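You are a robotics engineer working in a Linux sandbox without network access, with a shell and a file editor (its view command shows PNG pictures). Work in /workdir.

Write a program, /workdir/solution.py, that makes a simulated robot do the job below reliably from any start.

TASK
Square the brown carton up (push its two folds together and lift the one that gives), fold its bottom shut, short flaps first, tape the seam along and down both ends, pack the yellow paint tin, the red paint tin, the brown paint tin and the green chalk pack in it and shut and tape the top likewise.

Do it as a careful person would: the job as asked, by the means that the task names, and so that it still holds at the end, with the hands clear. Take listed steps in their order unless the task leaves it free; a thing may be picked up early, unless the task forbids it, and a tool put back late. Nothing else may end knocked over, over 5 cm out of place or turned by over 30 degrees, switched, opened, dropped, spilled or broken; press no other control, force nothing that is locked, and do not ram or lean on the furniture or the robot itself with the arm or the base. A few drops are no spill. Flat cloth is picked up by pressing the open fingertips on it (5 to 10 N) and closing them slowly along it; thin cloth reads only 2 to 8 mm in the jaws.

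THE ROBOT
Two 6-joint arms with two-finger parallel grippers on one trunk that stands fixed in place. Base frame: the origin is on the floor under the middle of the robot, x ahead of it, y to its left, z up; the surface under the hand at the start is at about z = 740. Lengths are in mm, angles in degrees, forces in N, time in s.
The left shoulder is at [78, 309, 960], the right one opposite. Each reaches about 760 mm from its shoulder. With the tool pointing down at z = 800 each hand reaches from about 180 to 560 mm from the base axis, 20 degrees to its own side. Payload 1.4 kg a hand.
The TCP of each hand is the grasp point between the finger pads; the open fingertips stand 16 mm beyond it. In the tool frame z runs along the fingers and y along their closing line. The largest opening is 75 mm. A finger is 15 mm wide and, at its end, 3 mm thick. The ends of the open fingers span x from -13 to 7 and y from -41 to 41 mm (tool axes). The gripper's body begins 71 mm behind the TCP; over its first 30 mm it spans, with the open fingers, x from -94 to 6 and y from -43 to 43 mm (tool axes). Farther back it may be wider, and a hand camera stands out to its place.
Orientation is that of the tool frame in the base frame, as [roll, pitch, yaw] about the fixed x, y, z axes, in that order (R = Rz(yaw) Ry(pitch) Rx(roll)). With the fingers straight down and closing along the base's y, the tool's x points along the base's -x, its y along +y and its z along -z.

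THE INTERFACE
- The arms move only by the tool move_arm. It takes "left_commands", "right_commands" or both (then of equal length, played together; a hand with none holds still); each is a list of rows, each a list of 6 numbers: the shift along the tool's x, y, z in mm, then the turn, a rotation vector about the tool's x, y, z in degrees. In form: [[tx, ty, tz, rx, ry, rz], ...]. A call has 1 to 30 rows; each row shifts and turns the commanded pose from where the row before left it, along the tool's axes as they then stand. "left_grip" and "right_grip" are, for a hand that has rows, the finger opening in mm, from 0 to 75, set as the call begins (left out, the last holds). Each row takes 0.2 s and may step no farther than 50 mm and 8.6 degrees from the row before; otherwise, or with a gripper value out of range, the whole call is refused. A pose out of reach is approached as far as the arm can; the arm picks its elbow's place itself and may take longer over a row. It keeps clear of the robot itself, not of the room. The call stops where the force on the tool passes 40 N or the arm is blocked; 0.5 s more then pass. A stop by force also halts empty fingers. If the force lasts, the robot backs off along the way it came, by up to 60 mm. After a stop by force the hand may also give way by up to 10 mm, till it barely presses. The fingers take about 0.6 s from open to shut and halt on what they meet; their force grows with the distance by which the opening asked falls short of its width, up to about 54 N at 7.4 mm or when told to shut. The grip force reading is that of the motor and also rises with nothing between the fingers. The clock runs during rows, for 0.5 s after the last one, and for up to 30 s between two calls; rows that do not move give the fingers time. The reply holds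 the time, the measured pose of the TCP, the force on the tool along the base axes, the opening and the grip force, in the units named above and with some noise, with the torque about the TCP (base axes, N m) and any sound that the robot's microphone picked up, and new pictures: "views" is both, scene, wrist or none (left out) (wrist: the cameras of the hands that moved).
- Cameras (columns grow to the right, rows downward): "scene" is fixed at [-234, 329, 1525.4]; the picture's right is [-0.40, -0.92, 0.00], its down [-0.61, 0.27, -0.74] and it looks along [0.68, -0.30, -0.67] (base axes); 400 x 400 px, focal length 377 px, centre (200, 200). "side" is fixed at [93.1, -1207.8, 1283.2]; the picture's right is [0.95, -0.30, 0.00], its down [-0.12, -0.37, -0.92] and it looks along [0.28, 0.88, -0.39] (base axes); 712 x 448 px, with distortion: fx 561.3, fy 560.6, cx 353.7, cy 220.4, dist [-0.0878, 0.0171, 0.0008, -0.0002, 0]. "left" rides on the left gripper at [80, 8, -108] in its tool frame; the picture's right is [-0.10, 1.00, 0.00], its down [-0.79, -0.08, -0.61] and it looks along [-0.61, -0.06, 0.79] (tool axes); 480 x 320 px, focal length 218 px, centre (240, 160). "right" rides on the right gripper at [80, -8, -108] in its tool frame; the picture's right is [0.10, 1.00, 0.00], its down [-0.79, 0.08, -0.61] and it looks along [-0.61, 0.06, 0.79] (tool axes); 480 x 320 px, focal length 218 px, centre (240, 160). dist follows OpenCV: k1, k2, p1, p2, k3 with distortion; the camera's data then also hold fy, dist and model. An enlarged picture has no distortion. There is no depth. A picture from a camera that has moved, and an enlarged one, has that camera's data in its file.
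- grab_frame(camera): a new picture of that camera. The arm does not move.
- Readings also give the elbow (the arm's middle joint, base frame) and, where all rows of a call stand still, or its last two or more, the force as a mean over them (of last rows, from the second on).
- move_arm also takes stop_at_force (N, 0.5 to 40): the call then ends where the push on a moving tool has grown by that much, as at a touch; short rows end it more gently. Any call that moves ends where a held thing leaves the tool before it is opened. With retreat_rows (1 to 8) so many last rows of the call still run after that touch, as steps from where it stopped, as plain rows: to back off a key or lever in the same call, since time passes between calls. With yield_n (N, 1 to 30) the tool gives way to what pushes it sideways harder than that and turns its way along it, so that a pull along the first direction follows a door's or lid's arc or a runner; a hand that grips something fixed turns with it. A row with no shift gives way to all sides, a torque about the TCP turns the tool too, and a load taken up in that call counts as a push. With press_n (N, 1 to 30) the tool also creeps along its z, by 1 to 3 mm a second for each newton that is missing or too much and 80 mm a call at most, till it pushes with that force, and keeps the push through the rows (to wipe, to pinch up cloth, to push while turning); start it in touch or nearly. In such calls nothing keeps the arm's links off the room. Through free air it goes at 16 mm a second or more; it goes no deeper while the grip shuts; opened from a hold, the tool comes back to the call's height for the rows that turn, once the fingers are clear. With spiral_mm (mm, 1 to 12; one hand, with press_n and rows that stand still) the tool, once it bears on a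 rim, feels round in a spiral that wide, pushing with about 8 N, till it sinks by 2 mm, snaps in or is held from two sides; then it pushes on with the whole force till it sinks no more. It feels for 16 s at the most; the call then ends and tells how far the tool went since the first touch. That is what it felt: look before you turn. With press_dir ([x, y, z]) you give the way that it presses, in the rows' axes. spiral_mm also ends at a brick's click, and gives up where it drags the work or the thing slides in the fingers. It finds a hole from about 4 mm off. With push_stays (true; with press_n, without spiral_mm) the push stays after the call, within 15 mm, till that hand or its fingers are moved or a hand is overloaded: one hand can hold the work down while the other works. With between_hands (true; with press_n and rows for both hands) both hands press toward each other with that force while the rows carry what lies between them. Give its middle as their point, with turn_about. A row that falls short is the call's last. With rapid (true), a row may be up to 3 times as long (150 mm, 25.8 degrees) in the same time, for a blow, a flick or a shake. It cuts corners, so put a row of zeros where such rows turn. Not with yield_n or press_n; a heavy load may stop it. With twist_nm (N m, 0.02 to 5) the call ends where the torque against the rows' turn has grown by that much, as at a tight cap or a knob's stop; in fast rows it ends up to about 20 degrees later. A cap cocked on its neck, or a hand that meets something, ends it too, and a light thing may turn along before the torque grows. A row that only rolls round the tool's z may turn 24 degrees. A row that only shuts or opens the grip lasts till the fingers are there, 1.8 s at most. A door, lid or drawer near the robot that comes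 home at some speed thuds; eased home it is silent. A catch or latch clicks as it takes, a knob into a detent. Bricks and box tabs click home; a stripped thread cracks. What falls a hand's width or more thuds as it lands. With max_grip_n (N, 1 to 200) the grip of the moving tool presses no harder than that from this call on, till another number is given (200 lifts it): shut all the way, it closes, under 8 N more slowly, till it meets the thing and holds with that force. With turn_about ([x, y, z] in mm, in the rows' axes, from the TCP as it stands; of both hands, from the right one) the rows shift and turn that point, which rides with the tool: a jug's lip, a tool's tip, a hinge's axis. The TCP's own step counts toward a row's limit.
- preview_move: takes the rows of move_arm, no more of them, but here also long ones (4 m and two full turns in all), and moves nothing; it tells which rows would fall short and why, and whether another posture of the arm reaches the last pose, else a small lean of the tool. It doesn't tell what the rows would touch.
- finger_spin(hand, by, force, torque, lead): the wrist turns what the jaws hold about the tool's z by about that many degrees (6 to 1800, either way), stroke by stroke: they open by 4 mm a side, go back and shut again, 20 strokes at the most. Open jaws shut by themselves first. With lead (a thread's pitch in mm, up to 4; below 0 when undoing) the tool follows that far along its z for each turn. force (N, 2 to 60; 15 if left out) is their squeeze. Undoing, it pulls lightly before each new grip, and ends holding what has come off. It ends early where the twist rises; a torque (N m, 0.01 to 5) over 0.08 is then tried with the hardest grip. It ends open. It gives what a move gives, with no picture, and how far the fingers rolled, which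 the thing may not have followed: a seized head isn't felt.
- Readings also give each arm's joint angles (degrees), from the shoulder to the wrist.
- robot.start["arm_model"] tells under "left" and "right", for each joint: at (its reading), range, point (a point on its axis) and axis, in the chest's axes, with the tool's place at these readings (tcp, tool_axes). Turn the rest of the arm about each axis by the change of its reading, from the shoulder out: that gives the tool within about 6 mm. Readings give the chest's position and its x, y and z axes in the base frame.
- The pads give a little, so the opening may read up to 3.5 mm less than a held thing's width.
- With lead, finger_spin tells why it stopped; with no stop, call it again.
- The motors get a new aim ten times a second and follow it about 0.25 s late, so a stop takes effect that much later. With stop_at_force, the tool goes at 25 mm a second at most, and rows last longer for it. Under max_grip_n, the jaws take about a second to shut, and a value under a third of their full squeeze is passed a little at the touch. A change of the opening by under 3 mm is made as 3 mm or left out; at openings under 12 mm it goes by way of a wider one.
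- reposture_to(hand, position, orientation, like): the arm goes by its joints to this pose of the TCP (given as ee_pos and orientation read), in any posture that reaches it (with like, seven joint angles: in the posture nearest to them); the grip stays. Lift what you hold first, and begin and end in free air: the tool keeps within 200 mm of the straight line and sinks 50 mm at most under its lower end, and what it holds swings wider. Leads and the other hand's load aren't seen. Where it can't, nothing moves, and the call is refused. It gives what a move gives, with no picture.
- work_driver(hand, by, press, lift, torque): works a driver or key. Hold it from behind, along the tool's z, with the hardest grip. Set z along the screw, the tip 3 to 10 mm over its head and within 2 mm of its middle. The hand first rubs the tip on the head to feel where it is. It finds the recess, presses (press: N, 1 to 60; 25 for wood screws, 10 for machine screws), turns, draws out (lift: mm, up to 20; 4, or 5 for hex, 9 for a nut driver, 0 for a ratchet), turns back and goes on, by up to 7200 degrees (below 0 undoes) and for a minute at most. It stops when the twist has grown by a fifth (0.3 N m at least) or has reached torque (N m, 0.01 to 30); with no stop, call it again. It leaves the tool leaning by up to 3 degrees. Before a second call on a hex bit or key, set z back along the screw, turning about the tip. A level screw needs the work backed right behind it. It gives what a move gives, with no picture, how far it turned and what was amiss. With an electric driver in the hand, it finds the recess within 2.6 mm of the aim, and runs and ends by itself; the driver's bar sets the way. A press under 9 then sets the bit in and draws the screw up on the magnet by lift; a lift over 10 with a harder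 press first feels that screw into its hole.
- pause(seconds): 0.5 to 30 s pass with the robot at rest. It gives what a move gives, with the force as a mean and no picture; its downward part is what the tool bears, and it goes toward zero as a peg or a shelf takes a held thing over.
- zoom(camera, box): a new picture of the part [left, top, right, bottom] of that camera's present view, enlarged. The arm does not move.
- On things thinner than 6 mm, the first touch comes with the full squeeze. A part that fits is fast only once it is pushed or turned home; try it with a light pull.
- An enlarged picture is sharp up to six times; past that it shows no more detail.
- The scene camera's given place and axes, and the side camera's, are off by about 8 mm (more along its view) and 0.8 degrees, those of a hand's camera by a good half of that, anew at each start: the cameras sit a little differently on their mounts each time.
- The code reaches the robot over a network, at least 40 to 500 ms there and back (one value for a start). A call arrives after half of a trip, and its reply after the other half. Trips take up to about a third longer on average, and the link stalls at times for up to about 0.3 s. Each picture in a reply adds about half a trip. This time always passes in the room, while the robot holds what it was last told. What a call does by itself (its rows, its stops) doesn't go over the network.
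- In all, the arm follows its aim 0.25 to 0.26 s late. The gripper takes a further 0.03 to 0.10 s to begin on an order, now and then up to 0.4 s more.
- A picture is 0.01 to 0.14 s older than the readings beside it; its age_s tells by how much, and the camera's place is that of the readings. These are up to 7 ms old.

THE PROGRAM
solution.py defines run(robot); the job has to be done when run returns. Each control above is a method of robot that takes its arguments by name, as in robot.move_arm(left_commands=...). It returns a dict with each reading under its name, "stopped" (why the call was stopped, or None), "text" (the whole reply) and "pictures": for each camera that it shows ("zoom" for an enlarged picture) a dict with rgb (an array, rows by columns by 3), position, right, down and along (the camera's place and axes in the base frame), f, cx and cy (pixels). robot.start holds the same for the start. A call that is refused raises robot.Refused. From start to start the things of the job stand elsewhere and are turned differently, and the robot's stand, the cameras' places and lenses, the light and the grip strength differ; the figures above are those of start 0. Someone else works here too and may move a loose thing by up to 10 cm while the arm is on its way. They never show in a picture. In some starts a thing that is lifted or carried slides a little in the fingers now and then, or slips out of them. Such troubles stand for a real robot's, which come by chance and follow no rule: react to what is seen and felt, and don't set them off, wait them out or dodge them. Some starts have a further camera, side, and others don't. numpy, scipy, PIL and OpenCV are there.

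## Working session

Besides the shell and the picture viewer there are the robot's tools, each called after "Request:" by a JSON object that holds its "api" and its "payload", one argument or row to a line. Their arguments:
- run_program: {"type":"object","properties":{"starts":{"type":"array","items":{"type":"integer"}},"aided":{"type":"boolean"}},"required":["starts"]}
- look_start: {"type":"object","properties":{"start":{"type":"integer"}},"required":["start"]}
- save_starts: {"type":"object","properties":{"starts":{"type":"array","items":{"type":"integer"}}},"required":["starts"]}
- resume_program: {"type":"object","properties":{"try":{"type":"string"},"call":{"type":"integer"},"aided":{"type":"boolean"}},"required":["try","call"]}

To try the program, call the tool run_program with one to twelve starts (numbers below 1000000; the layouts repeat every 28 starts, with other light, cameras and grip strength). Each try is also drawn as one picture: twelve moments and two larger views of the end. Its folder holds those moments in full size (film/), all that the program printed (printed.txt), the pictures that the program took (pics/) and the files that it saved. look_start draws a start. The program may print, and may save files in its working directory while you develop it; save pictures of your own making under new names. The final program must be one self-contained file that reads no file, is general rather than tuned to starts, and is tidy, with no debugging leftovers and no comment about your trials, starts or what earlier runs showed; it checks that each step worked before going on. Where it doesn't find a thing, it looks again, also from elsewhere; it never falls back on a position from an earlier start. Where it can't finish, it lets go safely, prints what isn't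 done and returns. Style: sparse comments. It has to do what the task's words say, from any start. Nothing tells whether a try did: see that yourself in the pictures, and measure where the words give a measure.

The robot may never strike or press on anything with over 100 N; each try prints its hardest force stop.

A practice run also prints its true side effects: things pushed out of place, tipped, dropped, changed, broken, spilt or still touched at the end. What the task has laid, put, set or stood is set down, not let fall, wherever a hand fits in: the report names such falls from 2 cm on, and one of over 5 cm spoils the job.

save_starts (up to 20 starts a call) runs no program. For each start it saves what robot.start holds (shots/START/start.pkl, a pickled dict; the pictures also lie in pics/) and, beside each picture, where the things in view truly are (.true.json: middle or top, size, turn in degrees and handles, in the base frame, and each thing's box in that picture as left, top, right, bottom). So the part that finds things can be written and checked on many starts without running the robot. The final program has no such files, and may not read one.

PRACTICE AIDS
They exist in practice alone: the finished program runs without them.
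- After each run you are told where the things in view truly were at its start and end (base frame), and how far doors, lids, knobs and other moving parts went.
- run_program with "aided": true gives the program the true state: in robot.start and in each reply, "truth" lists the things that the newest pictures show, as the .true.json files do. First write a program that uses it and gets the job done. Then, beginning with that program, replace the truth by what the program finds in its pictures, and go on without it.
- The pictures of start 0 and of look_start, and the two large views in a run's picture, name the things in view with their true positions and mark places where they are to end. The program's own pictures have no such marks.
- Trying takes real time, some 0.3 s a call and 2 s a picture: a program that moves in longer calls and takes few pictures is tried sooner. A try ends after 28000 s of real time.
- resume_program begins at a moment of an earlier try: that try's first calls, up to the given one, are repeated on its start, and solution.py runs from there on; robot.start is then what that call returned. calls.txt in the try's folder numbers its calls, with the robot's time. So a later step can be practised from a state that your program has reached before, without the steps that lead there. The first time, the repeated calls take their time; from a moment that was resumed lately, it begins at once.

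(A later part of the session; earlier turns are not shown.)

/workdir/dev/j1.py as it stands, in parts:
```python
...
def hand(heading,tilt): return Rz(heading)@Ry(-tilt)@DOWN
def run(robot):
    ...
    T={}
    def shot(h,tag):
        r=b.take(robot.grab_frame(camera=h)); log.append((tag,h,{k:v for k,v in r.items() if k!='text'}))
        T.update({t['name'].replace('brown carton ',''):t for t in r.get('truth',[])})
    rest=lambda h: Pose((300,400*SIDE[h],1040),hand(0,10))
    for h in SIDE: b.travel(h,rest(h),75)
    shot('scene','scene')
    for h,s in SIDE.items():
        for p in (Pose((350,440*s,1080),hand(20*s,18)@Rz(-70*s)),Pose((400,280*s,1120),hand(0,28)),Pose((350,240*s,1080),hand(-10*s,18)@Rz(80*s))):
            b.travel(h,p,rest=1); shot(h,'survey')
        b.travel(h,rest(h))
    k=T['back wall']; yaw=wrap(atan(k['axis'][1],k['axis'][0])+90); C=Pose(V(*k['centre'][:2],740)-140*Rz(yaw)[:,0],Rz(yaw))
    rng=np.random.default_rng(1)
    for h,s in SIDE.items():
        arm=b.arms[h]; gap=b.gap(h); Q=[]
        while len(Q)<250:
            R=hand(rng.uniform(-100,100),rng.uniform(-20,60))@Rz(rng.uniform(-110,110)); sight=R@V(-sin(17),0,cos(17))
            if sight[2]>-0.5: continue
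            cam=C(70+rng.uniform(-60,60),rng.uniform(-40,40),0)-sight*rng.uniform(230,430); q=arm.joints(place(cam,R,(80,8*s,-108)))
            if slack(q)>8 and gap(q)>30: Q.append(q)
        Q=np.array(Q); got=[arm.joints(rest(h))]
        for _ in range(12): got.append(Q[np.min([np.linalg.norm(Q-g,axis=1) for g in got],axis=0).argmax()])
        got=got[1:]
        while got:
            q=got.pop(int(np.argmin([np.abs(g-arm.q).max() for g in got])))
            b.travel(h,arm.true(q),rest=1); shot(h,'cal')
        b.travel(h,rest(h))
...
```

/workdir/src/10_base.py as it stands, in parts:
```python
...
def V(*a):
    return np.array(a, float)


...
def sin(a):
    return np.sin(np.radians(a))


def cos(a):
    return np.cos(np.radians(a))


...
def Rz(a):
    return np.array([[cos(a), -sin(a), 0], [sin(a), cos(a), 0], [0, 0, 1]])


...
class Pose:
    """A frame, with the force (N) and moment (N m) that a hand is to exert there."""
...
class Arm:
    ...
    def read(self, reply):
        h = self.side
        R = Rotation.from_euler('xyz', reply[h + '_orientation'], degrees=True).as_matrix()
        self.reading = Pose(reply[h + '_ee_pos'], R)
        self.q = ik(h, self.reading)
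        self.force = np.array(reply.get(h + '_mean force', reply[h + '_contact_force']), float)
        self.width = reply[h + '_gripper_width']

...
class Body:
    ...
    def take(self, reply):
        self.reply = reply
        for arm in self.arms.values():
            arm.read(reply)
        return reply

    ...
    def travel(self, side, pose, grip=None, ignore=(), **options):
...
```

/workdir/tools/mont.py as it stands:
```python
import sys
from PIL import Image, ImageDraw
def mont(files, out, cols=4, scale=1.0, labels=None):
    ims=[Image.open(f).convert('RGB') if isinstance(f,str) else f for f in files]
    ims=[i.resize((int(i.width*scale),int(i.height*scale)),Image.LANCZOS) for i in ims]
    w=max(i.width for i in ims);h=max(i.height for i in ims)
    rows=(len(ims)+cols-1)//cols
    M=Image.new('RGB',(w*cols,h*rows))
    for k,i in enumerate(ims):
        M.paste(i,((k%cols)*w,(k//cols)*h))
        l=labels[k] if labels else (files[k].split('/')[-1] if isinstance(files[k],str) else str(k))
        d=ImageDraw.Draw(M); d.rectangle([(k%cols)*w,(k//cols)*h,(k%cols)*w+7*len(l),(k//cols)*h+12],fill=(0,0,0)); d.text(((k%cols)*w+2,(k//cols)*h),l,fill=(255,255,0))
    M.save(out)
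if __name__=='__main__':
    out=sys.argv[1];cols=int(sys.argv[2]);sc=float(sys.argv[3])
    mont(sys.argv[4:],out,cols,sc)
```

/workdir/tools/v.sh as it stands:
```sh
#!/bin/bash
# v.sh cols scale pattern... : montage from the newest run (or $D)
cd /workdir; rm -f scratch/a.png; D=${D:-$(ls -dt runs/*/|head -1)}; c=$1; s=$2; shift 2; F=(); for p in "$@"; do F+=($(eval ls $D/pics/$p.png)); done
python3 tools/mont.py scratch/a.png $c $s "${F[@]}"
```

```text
    shot('scene','scene')
    ~~~~^^^^^^^^^^^^^^^^^
  File "solution.py", line 367, in shot
    r=b.take(robot.grab_frame(camera=h)); log.append((tag,h,{k:v for k,v in r.items() if k!='text'}))
  File "solution.py", line 280, in take
    arm.read(reply)
    ~~~~~~~~^^^^^^^
  File "solution.py", line 222, in read
    R = Rotation.from_euler('xyz', reply[h + '_orientation'], degrees=True).as_matrix()
                                   ~~~~~^^^^^^^^^^^^^^^^^^^^
KeyError: 'left_orientation'

start 21: the program crashed; ended at 3 s after 3 calls; force stops 0; side effects: none; picture: runs/086_start21/film.png
truly, at the start (base frame, mm): brown carton middle [471.0, -133.0, 742.0], turned -54.0 degrees; yellow paint tin middle [691.0, 28.0, 759.0], turned 111.0 degrees; brown carton inside top [435.0, -159.0, 813.0], turned -54.0 degrees; red paint tin middle [446.0, 88.0, 759.0], turned -7.0 degrees; brown paint tin middle [544.0, 158.0, 759.0], turned 18.0 degrees; green chalk pack middle [543.0, 246.0, 753.0], turned -28.0 degrees; brown carton left bottom flap middle [386.0, -157.0, 748.0], turned to 0.0 degrees (shut 90.0, open 0.0); brown carton front bottom flap middle [401.0, -184.0, 742.0], turned to 0.0 degrees (shut 90.0, open 0.0); brown carton left wall middle [453.0, -108.0, 748.0], turned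 to 2.0 degrees (shut 90.0, open 0.0); brown carton back bottom flap middle [483.0, -297.0, 751.0], turned to 0.0 degrees (shut 90.0, open 0.0); brown carton right bottom flap middle [504.0, -319.0, 744.0], turned to -0.0 degrees (shut 90.0, open 0.0); brown carton back wall middle [553.0, -246.0, 751.0], turned to 178.0 degrees (shut 90.0, open 0.0); brown carton left top flap middle [520.0, -60.0, 748.0], turned to 0.0 degrees (shut 90.0, open 0.0); brown carton front top flap middle [540.0, -82.0, 742.0], turned to 0.0 degrees (shut 90.0, open 0.0); brown carton back top flap middle [623.0, -195.0, 751.0], turned to 0.0 degrees (shut 90.0, open 0.0); red tape gun middle [579.0, -447.0, 769.0], turned 5.0 degrees
truly, at the end (base frame, mm): brown carton middle [471.0, -133.0, 742.0], turned -54.0 degrees; yellow paint tin middle [691.0, 28.0, 759.0], turned 111.0 degrees; brown carton inside top [435.0, -159.0, 813.0], turned -54.0 degrees; red paint tin middle [446.0, 88.0, 759.0], turned -7.0 degrees; brown paint tin middle [544.0, 158.0, 759.0], turned 18.0 degrees; green chalk pack middle [543.0, 246.0, 753.0], turned -28.0 degrees; brown carton back bottom flap middle [483.0, -297.0, 751.0], turned to 0.0 degrees (shut 90.0, open 0.0); brown carton right bottom flap middle [504.0, -319.0, 744.0], turned to -0.0 degrees (shut 90.0, open 0.0); brown carton front bottom flap middle [401.0, -184.0, 742.0], turned to 0.0 degrees (shut 90.0, open 0.0); brown carton left bottom flap middle [386.0, -157.0, 748.0], turned to 0.0 degrees (shut 90.0, open 0.0); red tape gun middle [579.0, -447.0, 769.0], turned 5.0 degrees; brown carton back wall middle [553.0, -246.0, 751.0], turned to 178.0 degrees (shut 90.0, open 0.0); brown carton left wall middle [453.0, -108.0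, 748.0], turned to 2.0 degrees (shut 90.0, open 0.0)
truly, parts that move: brown carton left bottom flap turns from 90 (shut) to 0 (open) degrees: 0 at the start, 0 to 0 on the way, 0 at the end; brown carton front bottom flap turns from 90 (shut) to 0 (open) degrees: 0 at the start, 0 to 0 on the way, 0 at the end; brown carton left wall turns from 90 (shut) to 0 (open) degrees: 2 at the start, 2 to 2 on the way, 2 at the end; brown carton back bottom flap turns from 90 (shut) to 0 (open) degrees: 0 at the start, 0 to 0 on the way, 0 at the end; brown carton right bottom flap turns from 90 (shut) to 0 (open) degrees: -0 at the start, -0 to -0 on the way, -0 at the end; brown carton back wall turns from 90 (shut) to 0 (open) degrees: 178 at the start, 178 to 178 on the way, 178 at the end; brown carton left top flap turns from 90 (shut) to 0 (open) degrees: 0 at the start, 0 to 0 on the way, 0 at the end; brown carton front top flap turns from 90 (shut) to 0 (open) degrees: 0 at the start, 0 to 0 on the way, 0 at the end
Traceback (most recent call last):
  File "solution.py", line 371, in run
    shot('scene','scene')
    ~~~~^^^^^^^^^^^^^^^^^
  File "solution.py", line 367, in shot
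    r=b.take(robot.grab_frame(camera=h)); log.append((tag,h,{k:v for k,v in r.items() if k!='text'}))
  File "solution.py", line 280, in take
    arm.read(reply)
    ~~~~~~~~^^^^^^^
  File "solution.py", line 222, in read
    R = Rotation.from_euler('xyz', reply[h + '_orientation'], degrees=True).as_matrix()
                                   ~~~~~^^^^^^^^^^^^^^^^^^^^
KeyError: 'left_orientation'

start 22: the program crashed; ended at 5 s after 3 calls; force stops 0; side effects: none; picture: runs/086_start22/film.png
truly, at the start (base frame, mm): brown carton middle [431.0, -86.0, 742.0], turned -89.0 degrees; yellow paint tin middle [446.0, 144.0, 759.0], turned 32.0 degrees; brown carton inside top [387.0, -87.0, 813.0], turned -89.0 degrees; red paint tin middle [575.0, 233.0, 759.0], turned -71.0 degrees; brown paint tin middle [301.0, 122.0, 759.0], turned 94.0 degrees; green chalk pack middle [640.0, 99.0, 753.0], turned -87.0 degrees; brown carton front bottom flap middle [345.0, -88.0, 742.0], turned to 0.0 degrees (shut 90.0, open 0.0); brown carton left bottom flap middle [348.0, -58.0, 748.0], turned to 0.0 degrees (shut 90.0, open 0.0); brown carton back bottom flap middle [348.0, -228.0, 751.0], turned to 0.0 degrees (shut 90.0, open 0.0); brown carton right bottom flap middle [352.0, -258.0, 744.0], turned to -0.0 degrees (shut 90.0, open 0.0); brown carton left wall middle [431.0, -56.0, 748.0], turned to 2.0 degrees (shut 90.0, open 0.0); brown carton back wall middle [434.0, -226.0, 751.0], turned to 178.0 degrees (shut 90.0, open 0.0); brown carton right wall middle [435.0, -256.0, 744.0], turned to 2.0 degrees (shut 90.0, open 0.0); brown carton left top flap middle [513.0, -55.0, 748.0], turned to 0.0 degrees (shut 90.0, open 0.0); brown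 carton front top flap middle [518.0, -85.0, 742.0], turned to 0.0 degrees (shut 90.0, open 0.0); brown carton back top flap middle [520.0, -224.0, 751.0], turned to 0.0 degrees (shut 90.0, open 0.0)
truly, at the end (base frame, mm): brown carton middle [431.0, -86.0, 742.0], turned -89.0 degrees; yellow paint tin middle [446.0, 144.0, 759.0], turned 32.0 degrees; brown carton inside top [387.0, -87.0, 813.0], turned -89.0 degrees; red paint tin middle [575.0, 233.0, 759.0], turned -71.0 degrees; brown paint tin middle [301.0, 122.0, 759.0], turned 94.0 degrees; green chalk pack middle [640.0, 99.0, 753.0], turned -87.0 degrees; brown carton right bottom flap middle [352.0, -258.0, 744.0], turned to -0.0 degrees (shut 90.0, open 0.0); red tape gun middle [433.0, -502.0, 769.0], turned -11.0 degrees; brown carton back bottom flap middle [348.0, -228.0, 751.0], turned to 0.0 degrees (shut 90.0, open 0.0); brown carton right wall middle [435.0, -256.0, 744.0], turned to 2.0 degrees (shut 90.0, open 0.0); brown carton back wall middle [434.0, -226.0, 751.0], turned to 178.0 degrees (shut 90.0, open 0.0); brown carton right top flap middle [517.0, -255.0, 744.0], turned to -0.0 degrees (shut 90.0, open 0.0); brown carton back top flap middle [520.0, -224.0, 751.0], turned to 0.0 degrees (shut 90.0, open 0.0); brown carton front bottom flap middle [345.0, -88.0, 742.0], turned to 0.0 degrees (shut 90.0, open 0.0); brown carton left bottom flap middle [348.0, -58.0, 748.0], turned to 0.0 degrees (shut 90.0, open 0.0)
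truly, parts that move: brown carton front bottom flap turns from 90 (shut) to 0 (open) degrees: 0 at the start, 0 to 0 on the way, 0 at the end; brown carton left bottom flap turns from 90 (shut) to 0 (open) degrees: 0 at the start, 0 to 0 on the way, 0 at the end; brown carton back bottom flap turns from 90 (shut) to 0 (open) degrees: 0 at the start, 0 to 0 on the way, 0 at the end; brown carton right bottom flap turns from 90 (shut) to 0 (open) degrees: -0 at the start, -0 to -0 on the way, -0 at the end; brown carton left wall turns from 90 (shut) to 0 (open) degrees: 2 at the start, 2 to 2 on the way, 2 at the end; brown carton back wall turns from 90 (shut) to 0 (open) degrees: 178 at the start, 178 to 178 on the way, 178 at the end; brown carton right wall turns from 90 (shut) to 0 (open) degrees: 2 at the start, 2 to 2 on the way, 2 at the end; brown carton left top flap turns from 90 (shut) to 0 (open) degrees: 0 at the start, 0 to 0 on the way, 0 at the end
Traceback (most recent call last):
  File "solution.py", line 371, in run
    shot('scene','scene')
    ~~~~^^^^^^^^^^^^^^^^^
  File "solution.py", line 367, in shot
    r=b.take(robot.grab_frame(camera=h)); log.append((tag,h,{k:v for k,v in r.items() if k!='text'}))
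  File "solution.py", line 280, in take
    arm.read(reply)
    ~~~~~~~~^^^^^^^
  File "solution.py", line 222, in read
    R = Rotation.from_euler('xyz', reply[h + '_orientation'], degrees=True).as_matrix()
                                   ~~~~~^^^^^^^^^^^^^^^^^^^^
KeyError: 'left_orientation'

start 25: the program crashed; ended at 4 s after 3 calls; force stops 0; side effects: none; picture: runs/086_start25/film.png
truly, at the start (base frame, mm): brown carton middle [446.0, -42.0, 742.0], turned -90.0 degrees; yellow paint tin middle [543.0, 288.0, 759.0], turned -73.0 degrees; brown carton inside top [402.0, -42.0, 813.0], turned -90.0 degrees; red paint tin middle [284.0, 329.0, 759.0], turned -76.0 degrees; brown paint tin middle [351.0, 206.0, 759.0], turned -119.0 degrees; green chalk pack middle [421.0, 353.0, 753.0], turned -150.0 degrees; brown carton left bottom flap middle [364.0, -12.0, 748.0], turned to 0.0 degrees (shut 90.0, open 0.0); brown carton front bottom flap middle [360.0, -42.0, 742.0], turned to 0.0 degrees (shut 90.0, open 0.0); brown carton back bottom flap middle [360.0, -182.0, 751.0], turned to 0.0 degrees (shut 90.0, open 0.0); brown carton left wall middle [446.0, -11.0, 748.0], turned to 2.0 degrees (shut 90.0, open 0.0); brown carton right bottom flap middle [364.0, -212.0, 744.0], turned to -0.0 degrees (shut 90.0, open 0.0); brown carton back wall middle [447.0, -181.0, 751.0], turned to 178.0 degrees (shut 90.0, open 0.0); brown carton right wall middle [447.0, -212.0, 744.0], turned to 2.0 degrees (shut 90.0, open 0.0); brown carton left top flap middle [529.0, -11.0, 748.0], turned to 0.0 degrees (shut 90.0, open 0.0); brown carton front top flap middle [533.0, -41.0, 742.0], turned to 0.0 degrees (shut 90.0, open 0.0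); brown carton back top flap middle [533.0, -181.0, 751.0], turned to 0.0 degrees (shut 90.0, open 0.0)
truly, at the end (base frame, mm): brown carton middle [446.0, -42.0, 742.0], turned -90.0 degrees; yellow paint tin middle [543.0, 288.0, 759.0], turned -73.0 degrees; brown carton inside top [402.0, -42.0, 813.0], turned -90.0 degrees; red paint tin middle [284.0, 329.0, 759.0], turned -76.0 degrees; brown paint tin middle [351.0, 206.0, 759.0], turned -119.0 degrees; green chalk pack middle [421.0, 353.0, 753.0], turned -150.0 degrees; red tape gun middle [429.0, -395.0, 769.0], turned 17.0 degrees; brown carton right bottom flap middle [364.0, -212.0, 744.0], turned to -0.0 degrees (shut 90.0, open 0.0); brown carton back bottom flap middle [360.0, -182.0, 751.0], turned to 0.0 degrees (shut 90.0, open 0.0); brown carton right wall middle [447.0, -212.0, 744.0], turned to 2.0 degrees (shut 90.0, open 0.0); brown carton back wall middle [447.0, -181.0, 751.0], turned to 178.0 degrees (shut 90.0, open 0.0); brown carton right top flap middle [529.0, -211.0, 744.0], turned to -0.0 degrees (shut 90.0, open 0.0); brown carton back top flap middle [533.0, -181.0, 751.0], turned to 0.0 degrees (shut 90.0, open 0.0)
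truly, parts that move: brown carton left bottom flap turns from 90 (shut) to 0 (open) degrees: 0 at the start, 0 to 0 on the way, 0 at the end; brown carton front bottom flap turns from 90 (shut) to 0 (open) degrees: 0 at the start, 0 to 0 on the way, 0 at the end; brown carton back bottom flap turns from 90 (shut) to 0 (open) degrees: 0 at the start, 0 to 0 on the way, 0 at the end; brown carton left wall turns from 90 (shut) to 0 (open) degrees: 2 at the start, 2 to 2 on the way, 2 at the end; brown carton right bottom flap turns from 90 (shut) to 0 (open) degrees: -0 at the start, -0 to -0 on the way, -0 at the end; brown carton back wall turns from 90 (shut) to 0 (open) degrees: 178 at the start, 178 to 178 on the way, 178 at the end; brown carton right wall turns from 90 (shut) to 0 (open) degrees: 2 at the start, 2 to 2 on the way, 2 at the end; brown carton left top flap turns from 90 (shut) to 0 (open) degrees: 0 at the start, 0 to 0 on the way, 0 at the end
Traceback (most recent call last):
  File "solution.py", line 371, in run
    shot('scene','scene')
    ~~~~^^^^^^^^^^^^^^^^^
  File "solution.py", line 367, in shot
    r=b.take(robot.grab_frame(camera=h)); log.append((tag,h,{k:v for k,v in r.items() if k!='text'}))
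  File "solution.py", line 280, in take
    arm.read(reply)
    ~~~~~~~~^^^^^^^
  File "solution.py", line 222, in read
    R = Rotation.from_euler('xyz', reply[h + '_orientation'], degrees=True).as_matrix()
                                   ~~~~~^^^^^^^^^^^^^^^^^^^^
KeyError: 'left_orientation'

start 27: the program crashed; ended at 4 s after 3 calls; force stops 0; side effects: none; picture: runs/086_start27/film.png
truly, at the start (base frame, mm): yellow paint tin middle [460.0, 284.0, 759.0], turned -92.0 degrees; brown carton inside top [411.0, -193.0, 813.0], turned -66.0 degrees; red paint tin middle [390.0, -5.0, 759.0], turned -99.0 degrees; brown paint tin middle [444.0, 182.0, 759.0], turned -39.0 degrees; green chalk pack middle [536.0, 22.0, 753.0], turned -137.0 degrees; brown carton left bottom flap middle [365.0, -181.0, 748.0], turned to 0.0 degrees (shut 90.0, open 0.0); brown carton front bottom flap middle [373.0, -210.0, 742.0], turned to 0.0 degrees (shut 90.0, open 0.0); brown carton left wall middle [440.0, -147.0, 748.0], turned to 2.0 degrees (shut 90.0, open 0.0); brown carton back bottom flap middle [430.0, -337.0, 751.0], turned to 0.0 degrees (shut 90.0, open 0.0); brown carton left top flap middle [515.0, -113.0, 748.0], turned to 0.0 degrees (shut 90.0, open 0.0); brown carton front top flap middle [531.0, -139.0, 742.0], turned to 0.0 degrees (shut 90.0, open 0.0); brown carton back wall middle [509.0, -302.0, 751.0], turned to 178.0 degrees (shut 90.0, open 0.0); brown carton right bottom flap middle [446.0, -363.0, 744.0], turned to -0.0 degrees (shut 90.0, open 0.0); brown carton back top flap middle [588.0, -267.0, 751.0], turned to 0.0 degrees (shut 90.0, open 0.0); folded painting shirt middle [530.0, 843.0, 771.0], turned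 -89.0 degrees; folded painting shirt middle [534.0, 836.0, 750.0], turned -91.0 degrees
truly, at the end (base frame, mm): yellow paint tin middle [460.0, 284.0, 759.0], turned -92.0 degrees; brown carton inside top [411.0, -193.0, 813.0], turned -66.0 degrees; red paint tin middle [390.0, -5.0, 759.0], turned -99.0 degrees; brown paint tin middle [444.0, 182.0, 759.0], turned -39.0 degrees; green chalk pack middle [536.0, 22.0, 753.0], turned -137.0 degrees; brown carton back bottom flap middle [430.0, -337.0, 751.0], turned to 0.0 degrees (shut 90.0, open 0.0); brown carton right bottom flap middle [446.0, -363.0, 744.0], turned to -0.0 degrees (shut 90.0, open 0.0); brown carton front bottom flap middle [373.0, -210.0, 742.0], turned to 0.0 degrees (shut 90.0, open 0.0); brown carton back wall middle [509.0, -302.0, 751.0], turned to 178.0 degrees (shut 90.0, open 0.0); brown carton left bottom flap middle [365.0, -181.0, 748.0], turned to 0.0 degrees (shut 90.0, open 0.0); red tape gun middle [531.0, -521.0, 769.0], turned 31.0 degrees; brown carton left wall middle [440.0, -147.0, 748.0], turned to 2.0 degrees (shut 90.0, open 0.0); brown carton back top flap middle [588.0, -267.0, 751.0], turned to 0.0 degrees (shut 90.0, open 0.0)
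truly, parts that move: brown carton left bottom flap turns from 90 (shut) to 0 (open) degrees: 0 at the start, 0 to 0 on the way, 0 at the end; brown carton front bottom flap turns from 90 (shut) to 0 (open) degrees: 0 at the start, 0 to 0 on the way, 0 at the end; brown carton left wall turns from 90 (shut) to 0 (open) degrees: 2 at the start, 2 to 2 on the way, 2 at the end; brown carton back bottom flap turns from 90 (shut) to 0 (open) degrees: 0 at the start, 0 to 0 on the way, 0 at the end; brown carton left top flap turns from 90 (shut) to 0 (open) degrees: 0 at the start, 0 to 0 on the way, 0 at the end; brown carton front top flap turns from 90 (shut) to 0 (open) degrees: 0 at the start, 0 to 0 on the way, 0 at the end; brown carton back wall turns from 90 (shut) to 0 (open) degrees: 178 at the start, 178 to 178 on the way, 178 at the end; brown carton right bottom flap turns from 90 (shut) to 0 (open) degrees: -0 at the start, -0 to -0 on the way, -0 at the end
Traceback (most recent call last):
  File "solution.py", line 371, in run
    shot('scene','scene')
    ~~~~^^^^^^^^^^^^^^^^^
  File "solution.py", line 367, in shot
    r=b.take(robot.grab_frame(camera=h)); log.append((tag,h,{k:v for k,v in r.items() if k!='text'}))
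  File "solution.py", line 280, in take
    arm.read(reply)
    ~~~~~~~~^^^^^^^
  File "solution.py", line 222, in read
    R = Rotation.from_euler('xyz', reply[h + '_orientation'], degrees=True).as_matrix()
                                   ~~~~~^^^^^^^^^^^^^^^^^^^^
KeyError: 'left_orientation'
```

```bash
cd /workdir && python3 - <<'EOF'
s=open('dev/j1.py').read()
s=s.replace("r=b.take(robot.grab_frame(camera=h));","r={**b.reply,**robot.grab_frame(camera=h)};")
s=s.replace("b.travel(h,p,rest=1); shot(h,'survey')","b.travel(h,p,rest=2); shot(h,'survey')").replace("rest=1","rest=2")
open('dev/j1.py','w').write(s)
EOF
cat src/10_base.py dev/j1.py > solution.py
```

```text
(no output)
```

Request:
{"api": "run_program", "payload": {
  "starts": [3],
  "aided": true
}}

```text
start 3: the program ran to its end; ended at 148 s after 68 calls; force stops 0; side effects: none; picture: runs/087_start3/film.png
truly, at the start (base frame, mm): brown carton middle [495.0, -48.0, 742.0], turned -97.0 degrees; yellow paint tin middle [517.0, 207.0, 759.0], turned -108.0 degrees; brown carton inside top [451.0, -43.0, 813.0], turned -97.0 degrees; red paint tin middle [504.0, 114.0, 759.0], turned 166.0 degrees; brown paint tin middle [593.0, 173.0, 759.0], turned -179.0 degrees; green chalk pack middle [582.0, 327.0, 753.0], turned -18.0 degrees; brown carton back bottom flap middle [393.0, -177.0, 751.0], turned to 0.0 degrees (shut 90.0, open 0.0); brown carton front bottom flap middle [409.0, -38.0, 742.0], turned to 0.0 degrees (shut 90.0, open 0.0); brown carton right bottom flap middle [394.0, -208.0, 744.0], turned to -0.0 degrees (shut 90.0, open 0.0); brown carton left bottom flap middle [416.0, -9.0, 748.0], turned to 0.0 degrees (shut 90.0, open 0.0); brown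 carton back wall middle [479.0, -187.0, 751.0], turned to 178.0 degrees (shut 90.0, open 0.0); brown carton right wall middle [475.0, -217.0, 744.0], turned to 2.0 degrees (shut 90.0, open 0.0); brown carton left wall middle [498.0, -18.0, 748.0], turned to 2.0 degrees (shut 90.0, open 0.0); brown carton back top flap middle [565.0, -197.0, 751.0], turned to 0.0 degrees (shut 90.0, open 0.0); brown carton right top flap middle [557.0, -227.0, 744.0], turned to -0.0 degrees (shut 90.0, open 0.0); brown carton front top flap middle [581.0, -58.0, 742.0], turned to 0.0 degrees (shut 90.0, open 0.0)
truly, at the end (base frame, mm): yellow paint tin middle [517.0, 207.0, 759.0], turned -108.0 degrees; brown carton inside top [451.0, -43.0, 813.0], turned -97.0 degrees; red paint tin middle [504.0, 114.0, 759.0], turned 166.0 degrees; brown paint tin middle [593.0, 173.0, 759.0], turned -179.0 degrees; green chalk pack middle [582.0, 327.0, 753.0], turned -18.0 degrees; brown carton right bottom flap middle [394.0, -208.0, 744.0], turned to -0.0 degrees (shut 90.0, open 0.0); brown carton back bottom flap middle [393.0, -177.0, 751.0], turned to 0.0 degrees (shut 90.0, open 0.0); brown carton right wall middle [475.0, -217.0, 744.0], turned to 2.0 degrees (shut 90.0, open 0.0); brown carton back wall middle [479.0, -187.0, 751.0], turned to 178.0 degrees (shut 90.0, open 0.0); brown carton right top flap middle [557.0, -227.0, 744.0], turned to -0.0 degrees (shut 90.0, open 0.0); brown carton back top flap middle [565.0, -197.0, 751.0], turned to 0.0 degrees (shut 90.0, open 0.0)
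truly, parts that move: brown carton back bottom flap turns from 90 (shut) to 0 (open) degrees: 0 at the start, 0 to 0 on the way, 0 at the end; brown carton front bottom flap turns from 90 (shut) to 0 (open) degrees: 0 at the start, 0 to 0 on the way, 0 at the end; brown carton right bottom flap turns from 90 (shut) to 0 (open) degrees: -0 at the start, -0 to -0 on the way, -0 at the end; brown carton left bottom flap turns from 90 (shut) to 0 (open) degrees: 0 at the start, 0 to 0 on the way, 0 at the end; brown carton back wall turns from 90 (shut) to 0 (open) degrees: 178 at the start, 178 to 178 on the way, 178 at the end; brown carton right wall turns from 90 (shut) to 0 (open) degrees: 2 at the start, 2 to 2 on the way, 2 at the end; brown carton left wall turns from 90 (shut) to 0 (open) degrees: 2 at the start, 2 to 2 on the way, 2 at the end; brown carton back top flap turns from 90 (shut) to 0 (open) degrees: 0 at the start, 0 to 0 on the way, 0 at the end
```

```bash
cd /workdir; D=$(ls -dt runs/*/|head -1); ls $D $D/pics | head -30; tools/v.sh 6 0.68 '*left' '*right'
```

```text
runs/087_start3/:
calls.txt
film
film.png
log.pkl
pics
printed.txt
solution.py

runs/087_start3//pics:
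000_left.json
000_left.png
000_right.json
000_right.png
000_scene.json
000_scene.png
000_side.json
000_side.png
003_scene.json
003_scene.png
005_left.json
005_left.png
008_left.json
008_left.png
010_left.json
010_left.png
014_right.json
014_right.png
017_right.json
017_right.png
```

View /workdir/scratch/a.png

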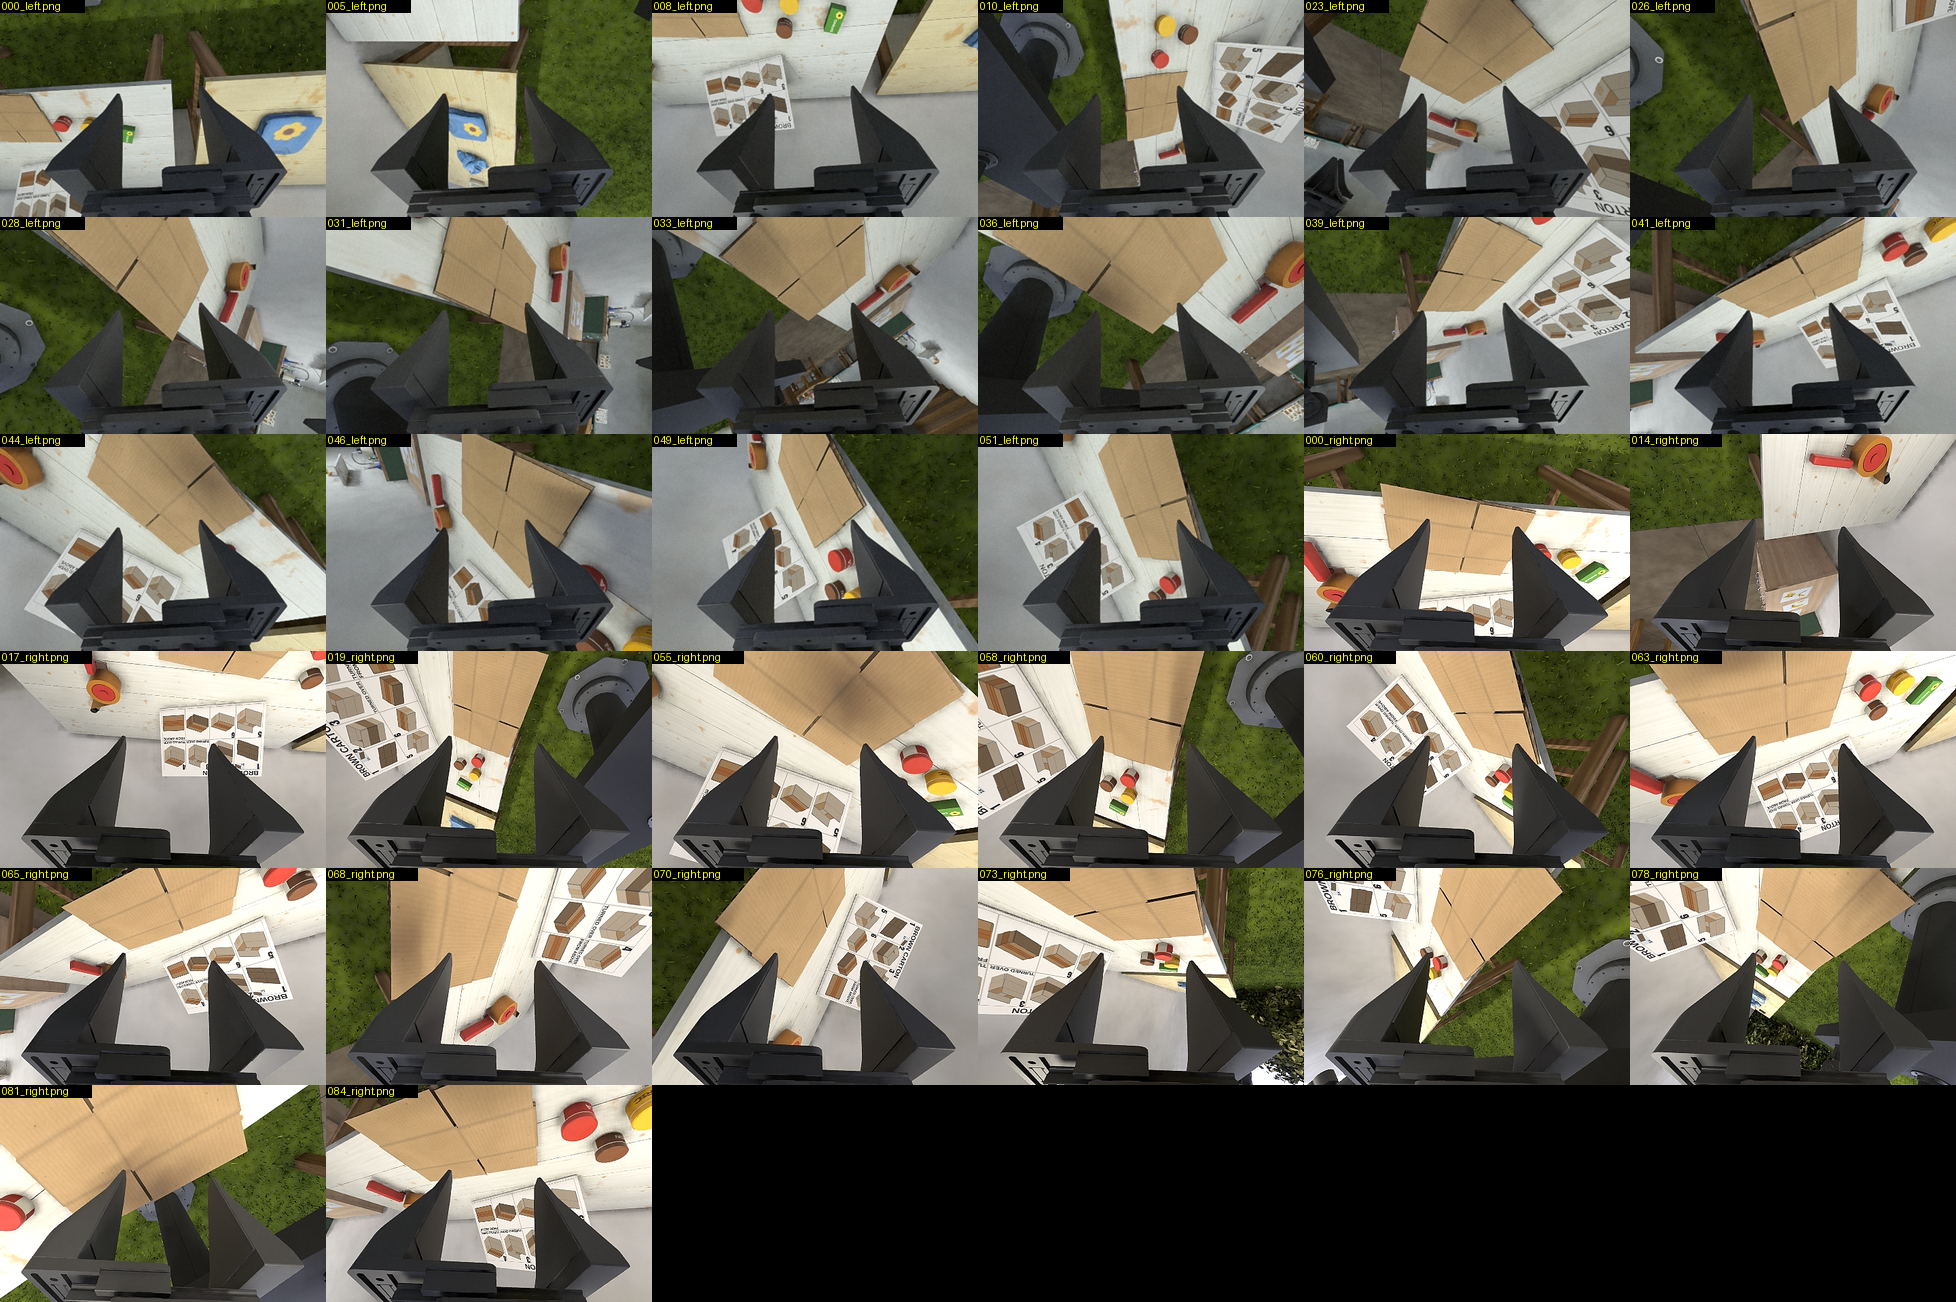

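```bash
cd /workdir && python3 - <<'EOF'
s=open('dev/j1.py').read()
s=s.replace("Pose((350,440*s,1080),hand(20*s,18)@Rz(-70*s))","rest(h)").replace("V(-sin(17),0,cos(17))","V(-sin(25),0,cos(25))").replace("rng.uniform(230,430)","rng.uniform(240,430)").replace("sight[2]>-0.5","sight[2]>-0.55").replace("rng.uniform(-60,60),rng.uniform(-40,40)","rng.uniform(-30,30),rng.uniform(-30,30)")
open('dev/j1.py','w').write(s)
EOF
cat src/10_base.py dev/j1.py > solution.py
```

```text
(no output)
```

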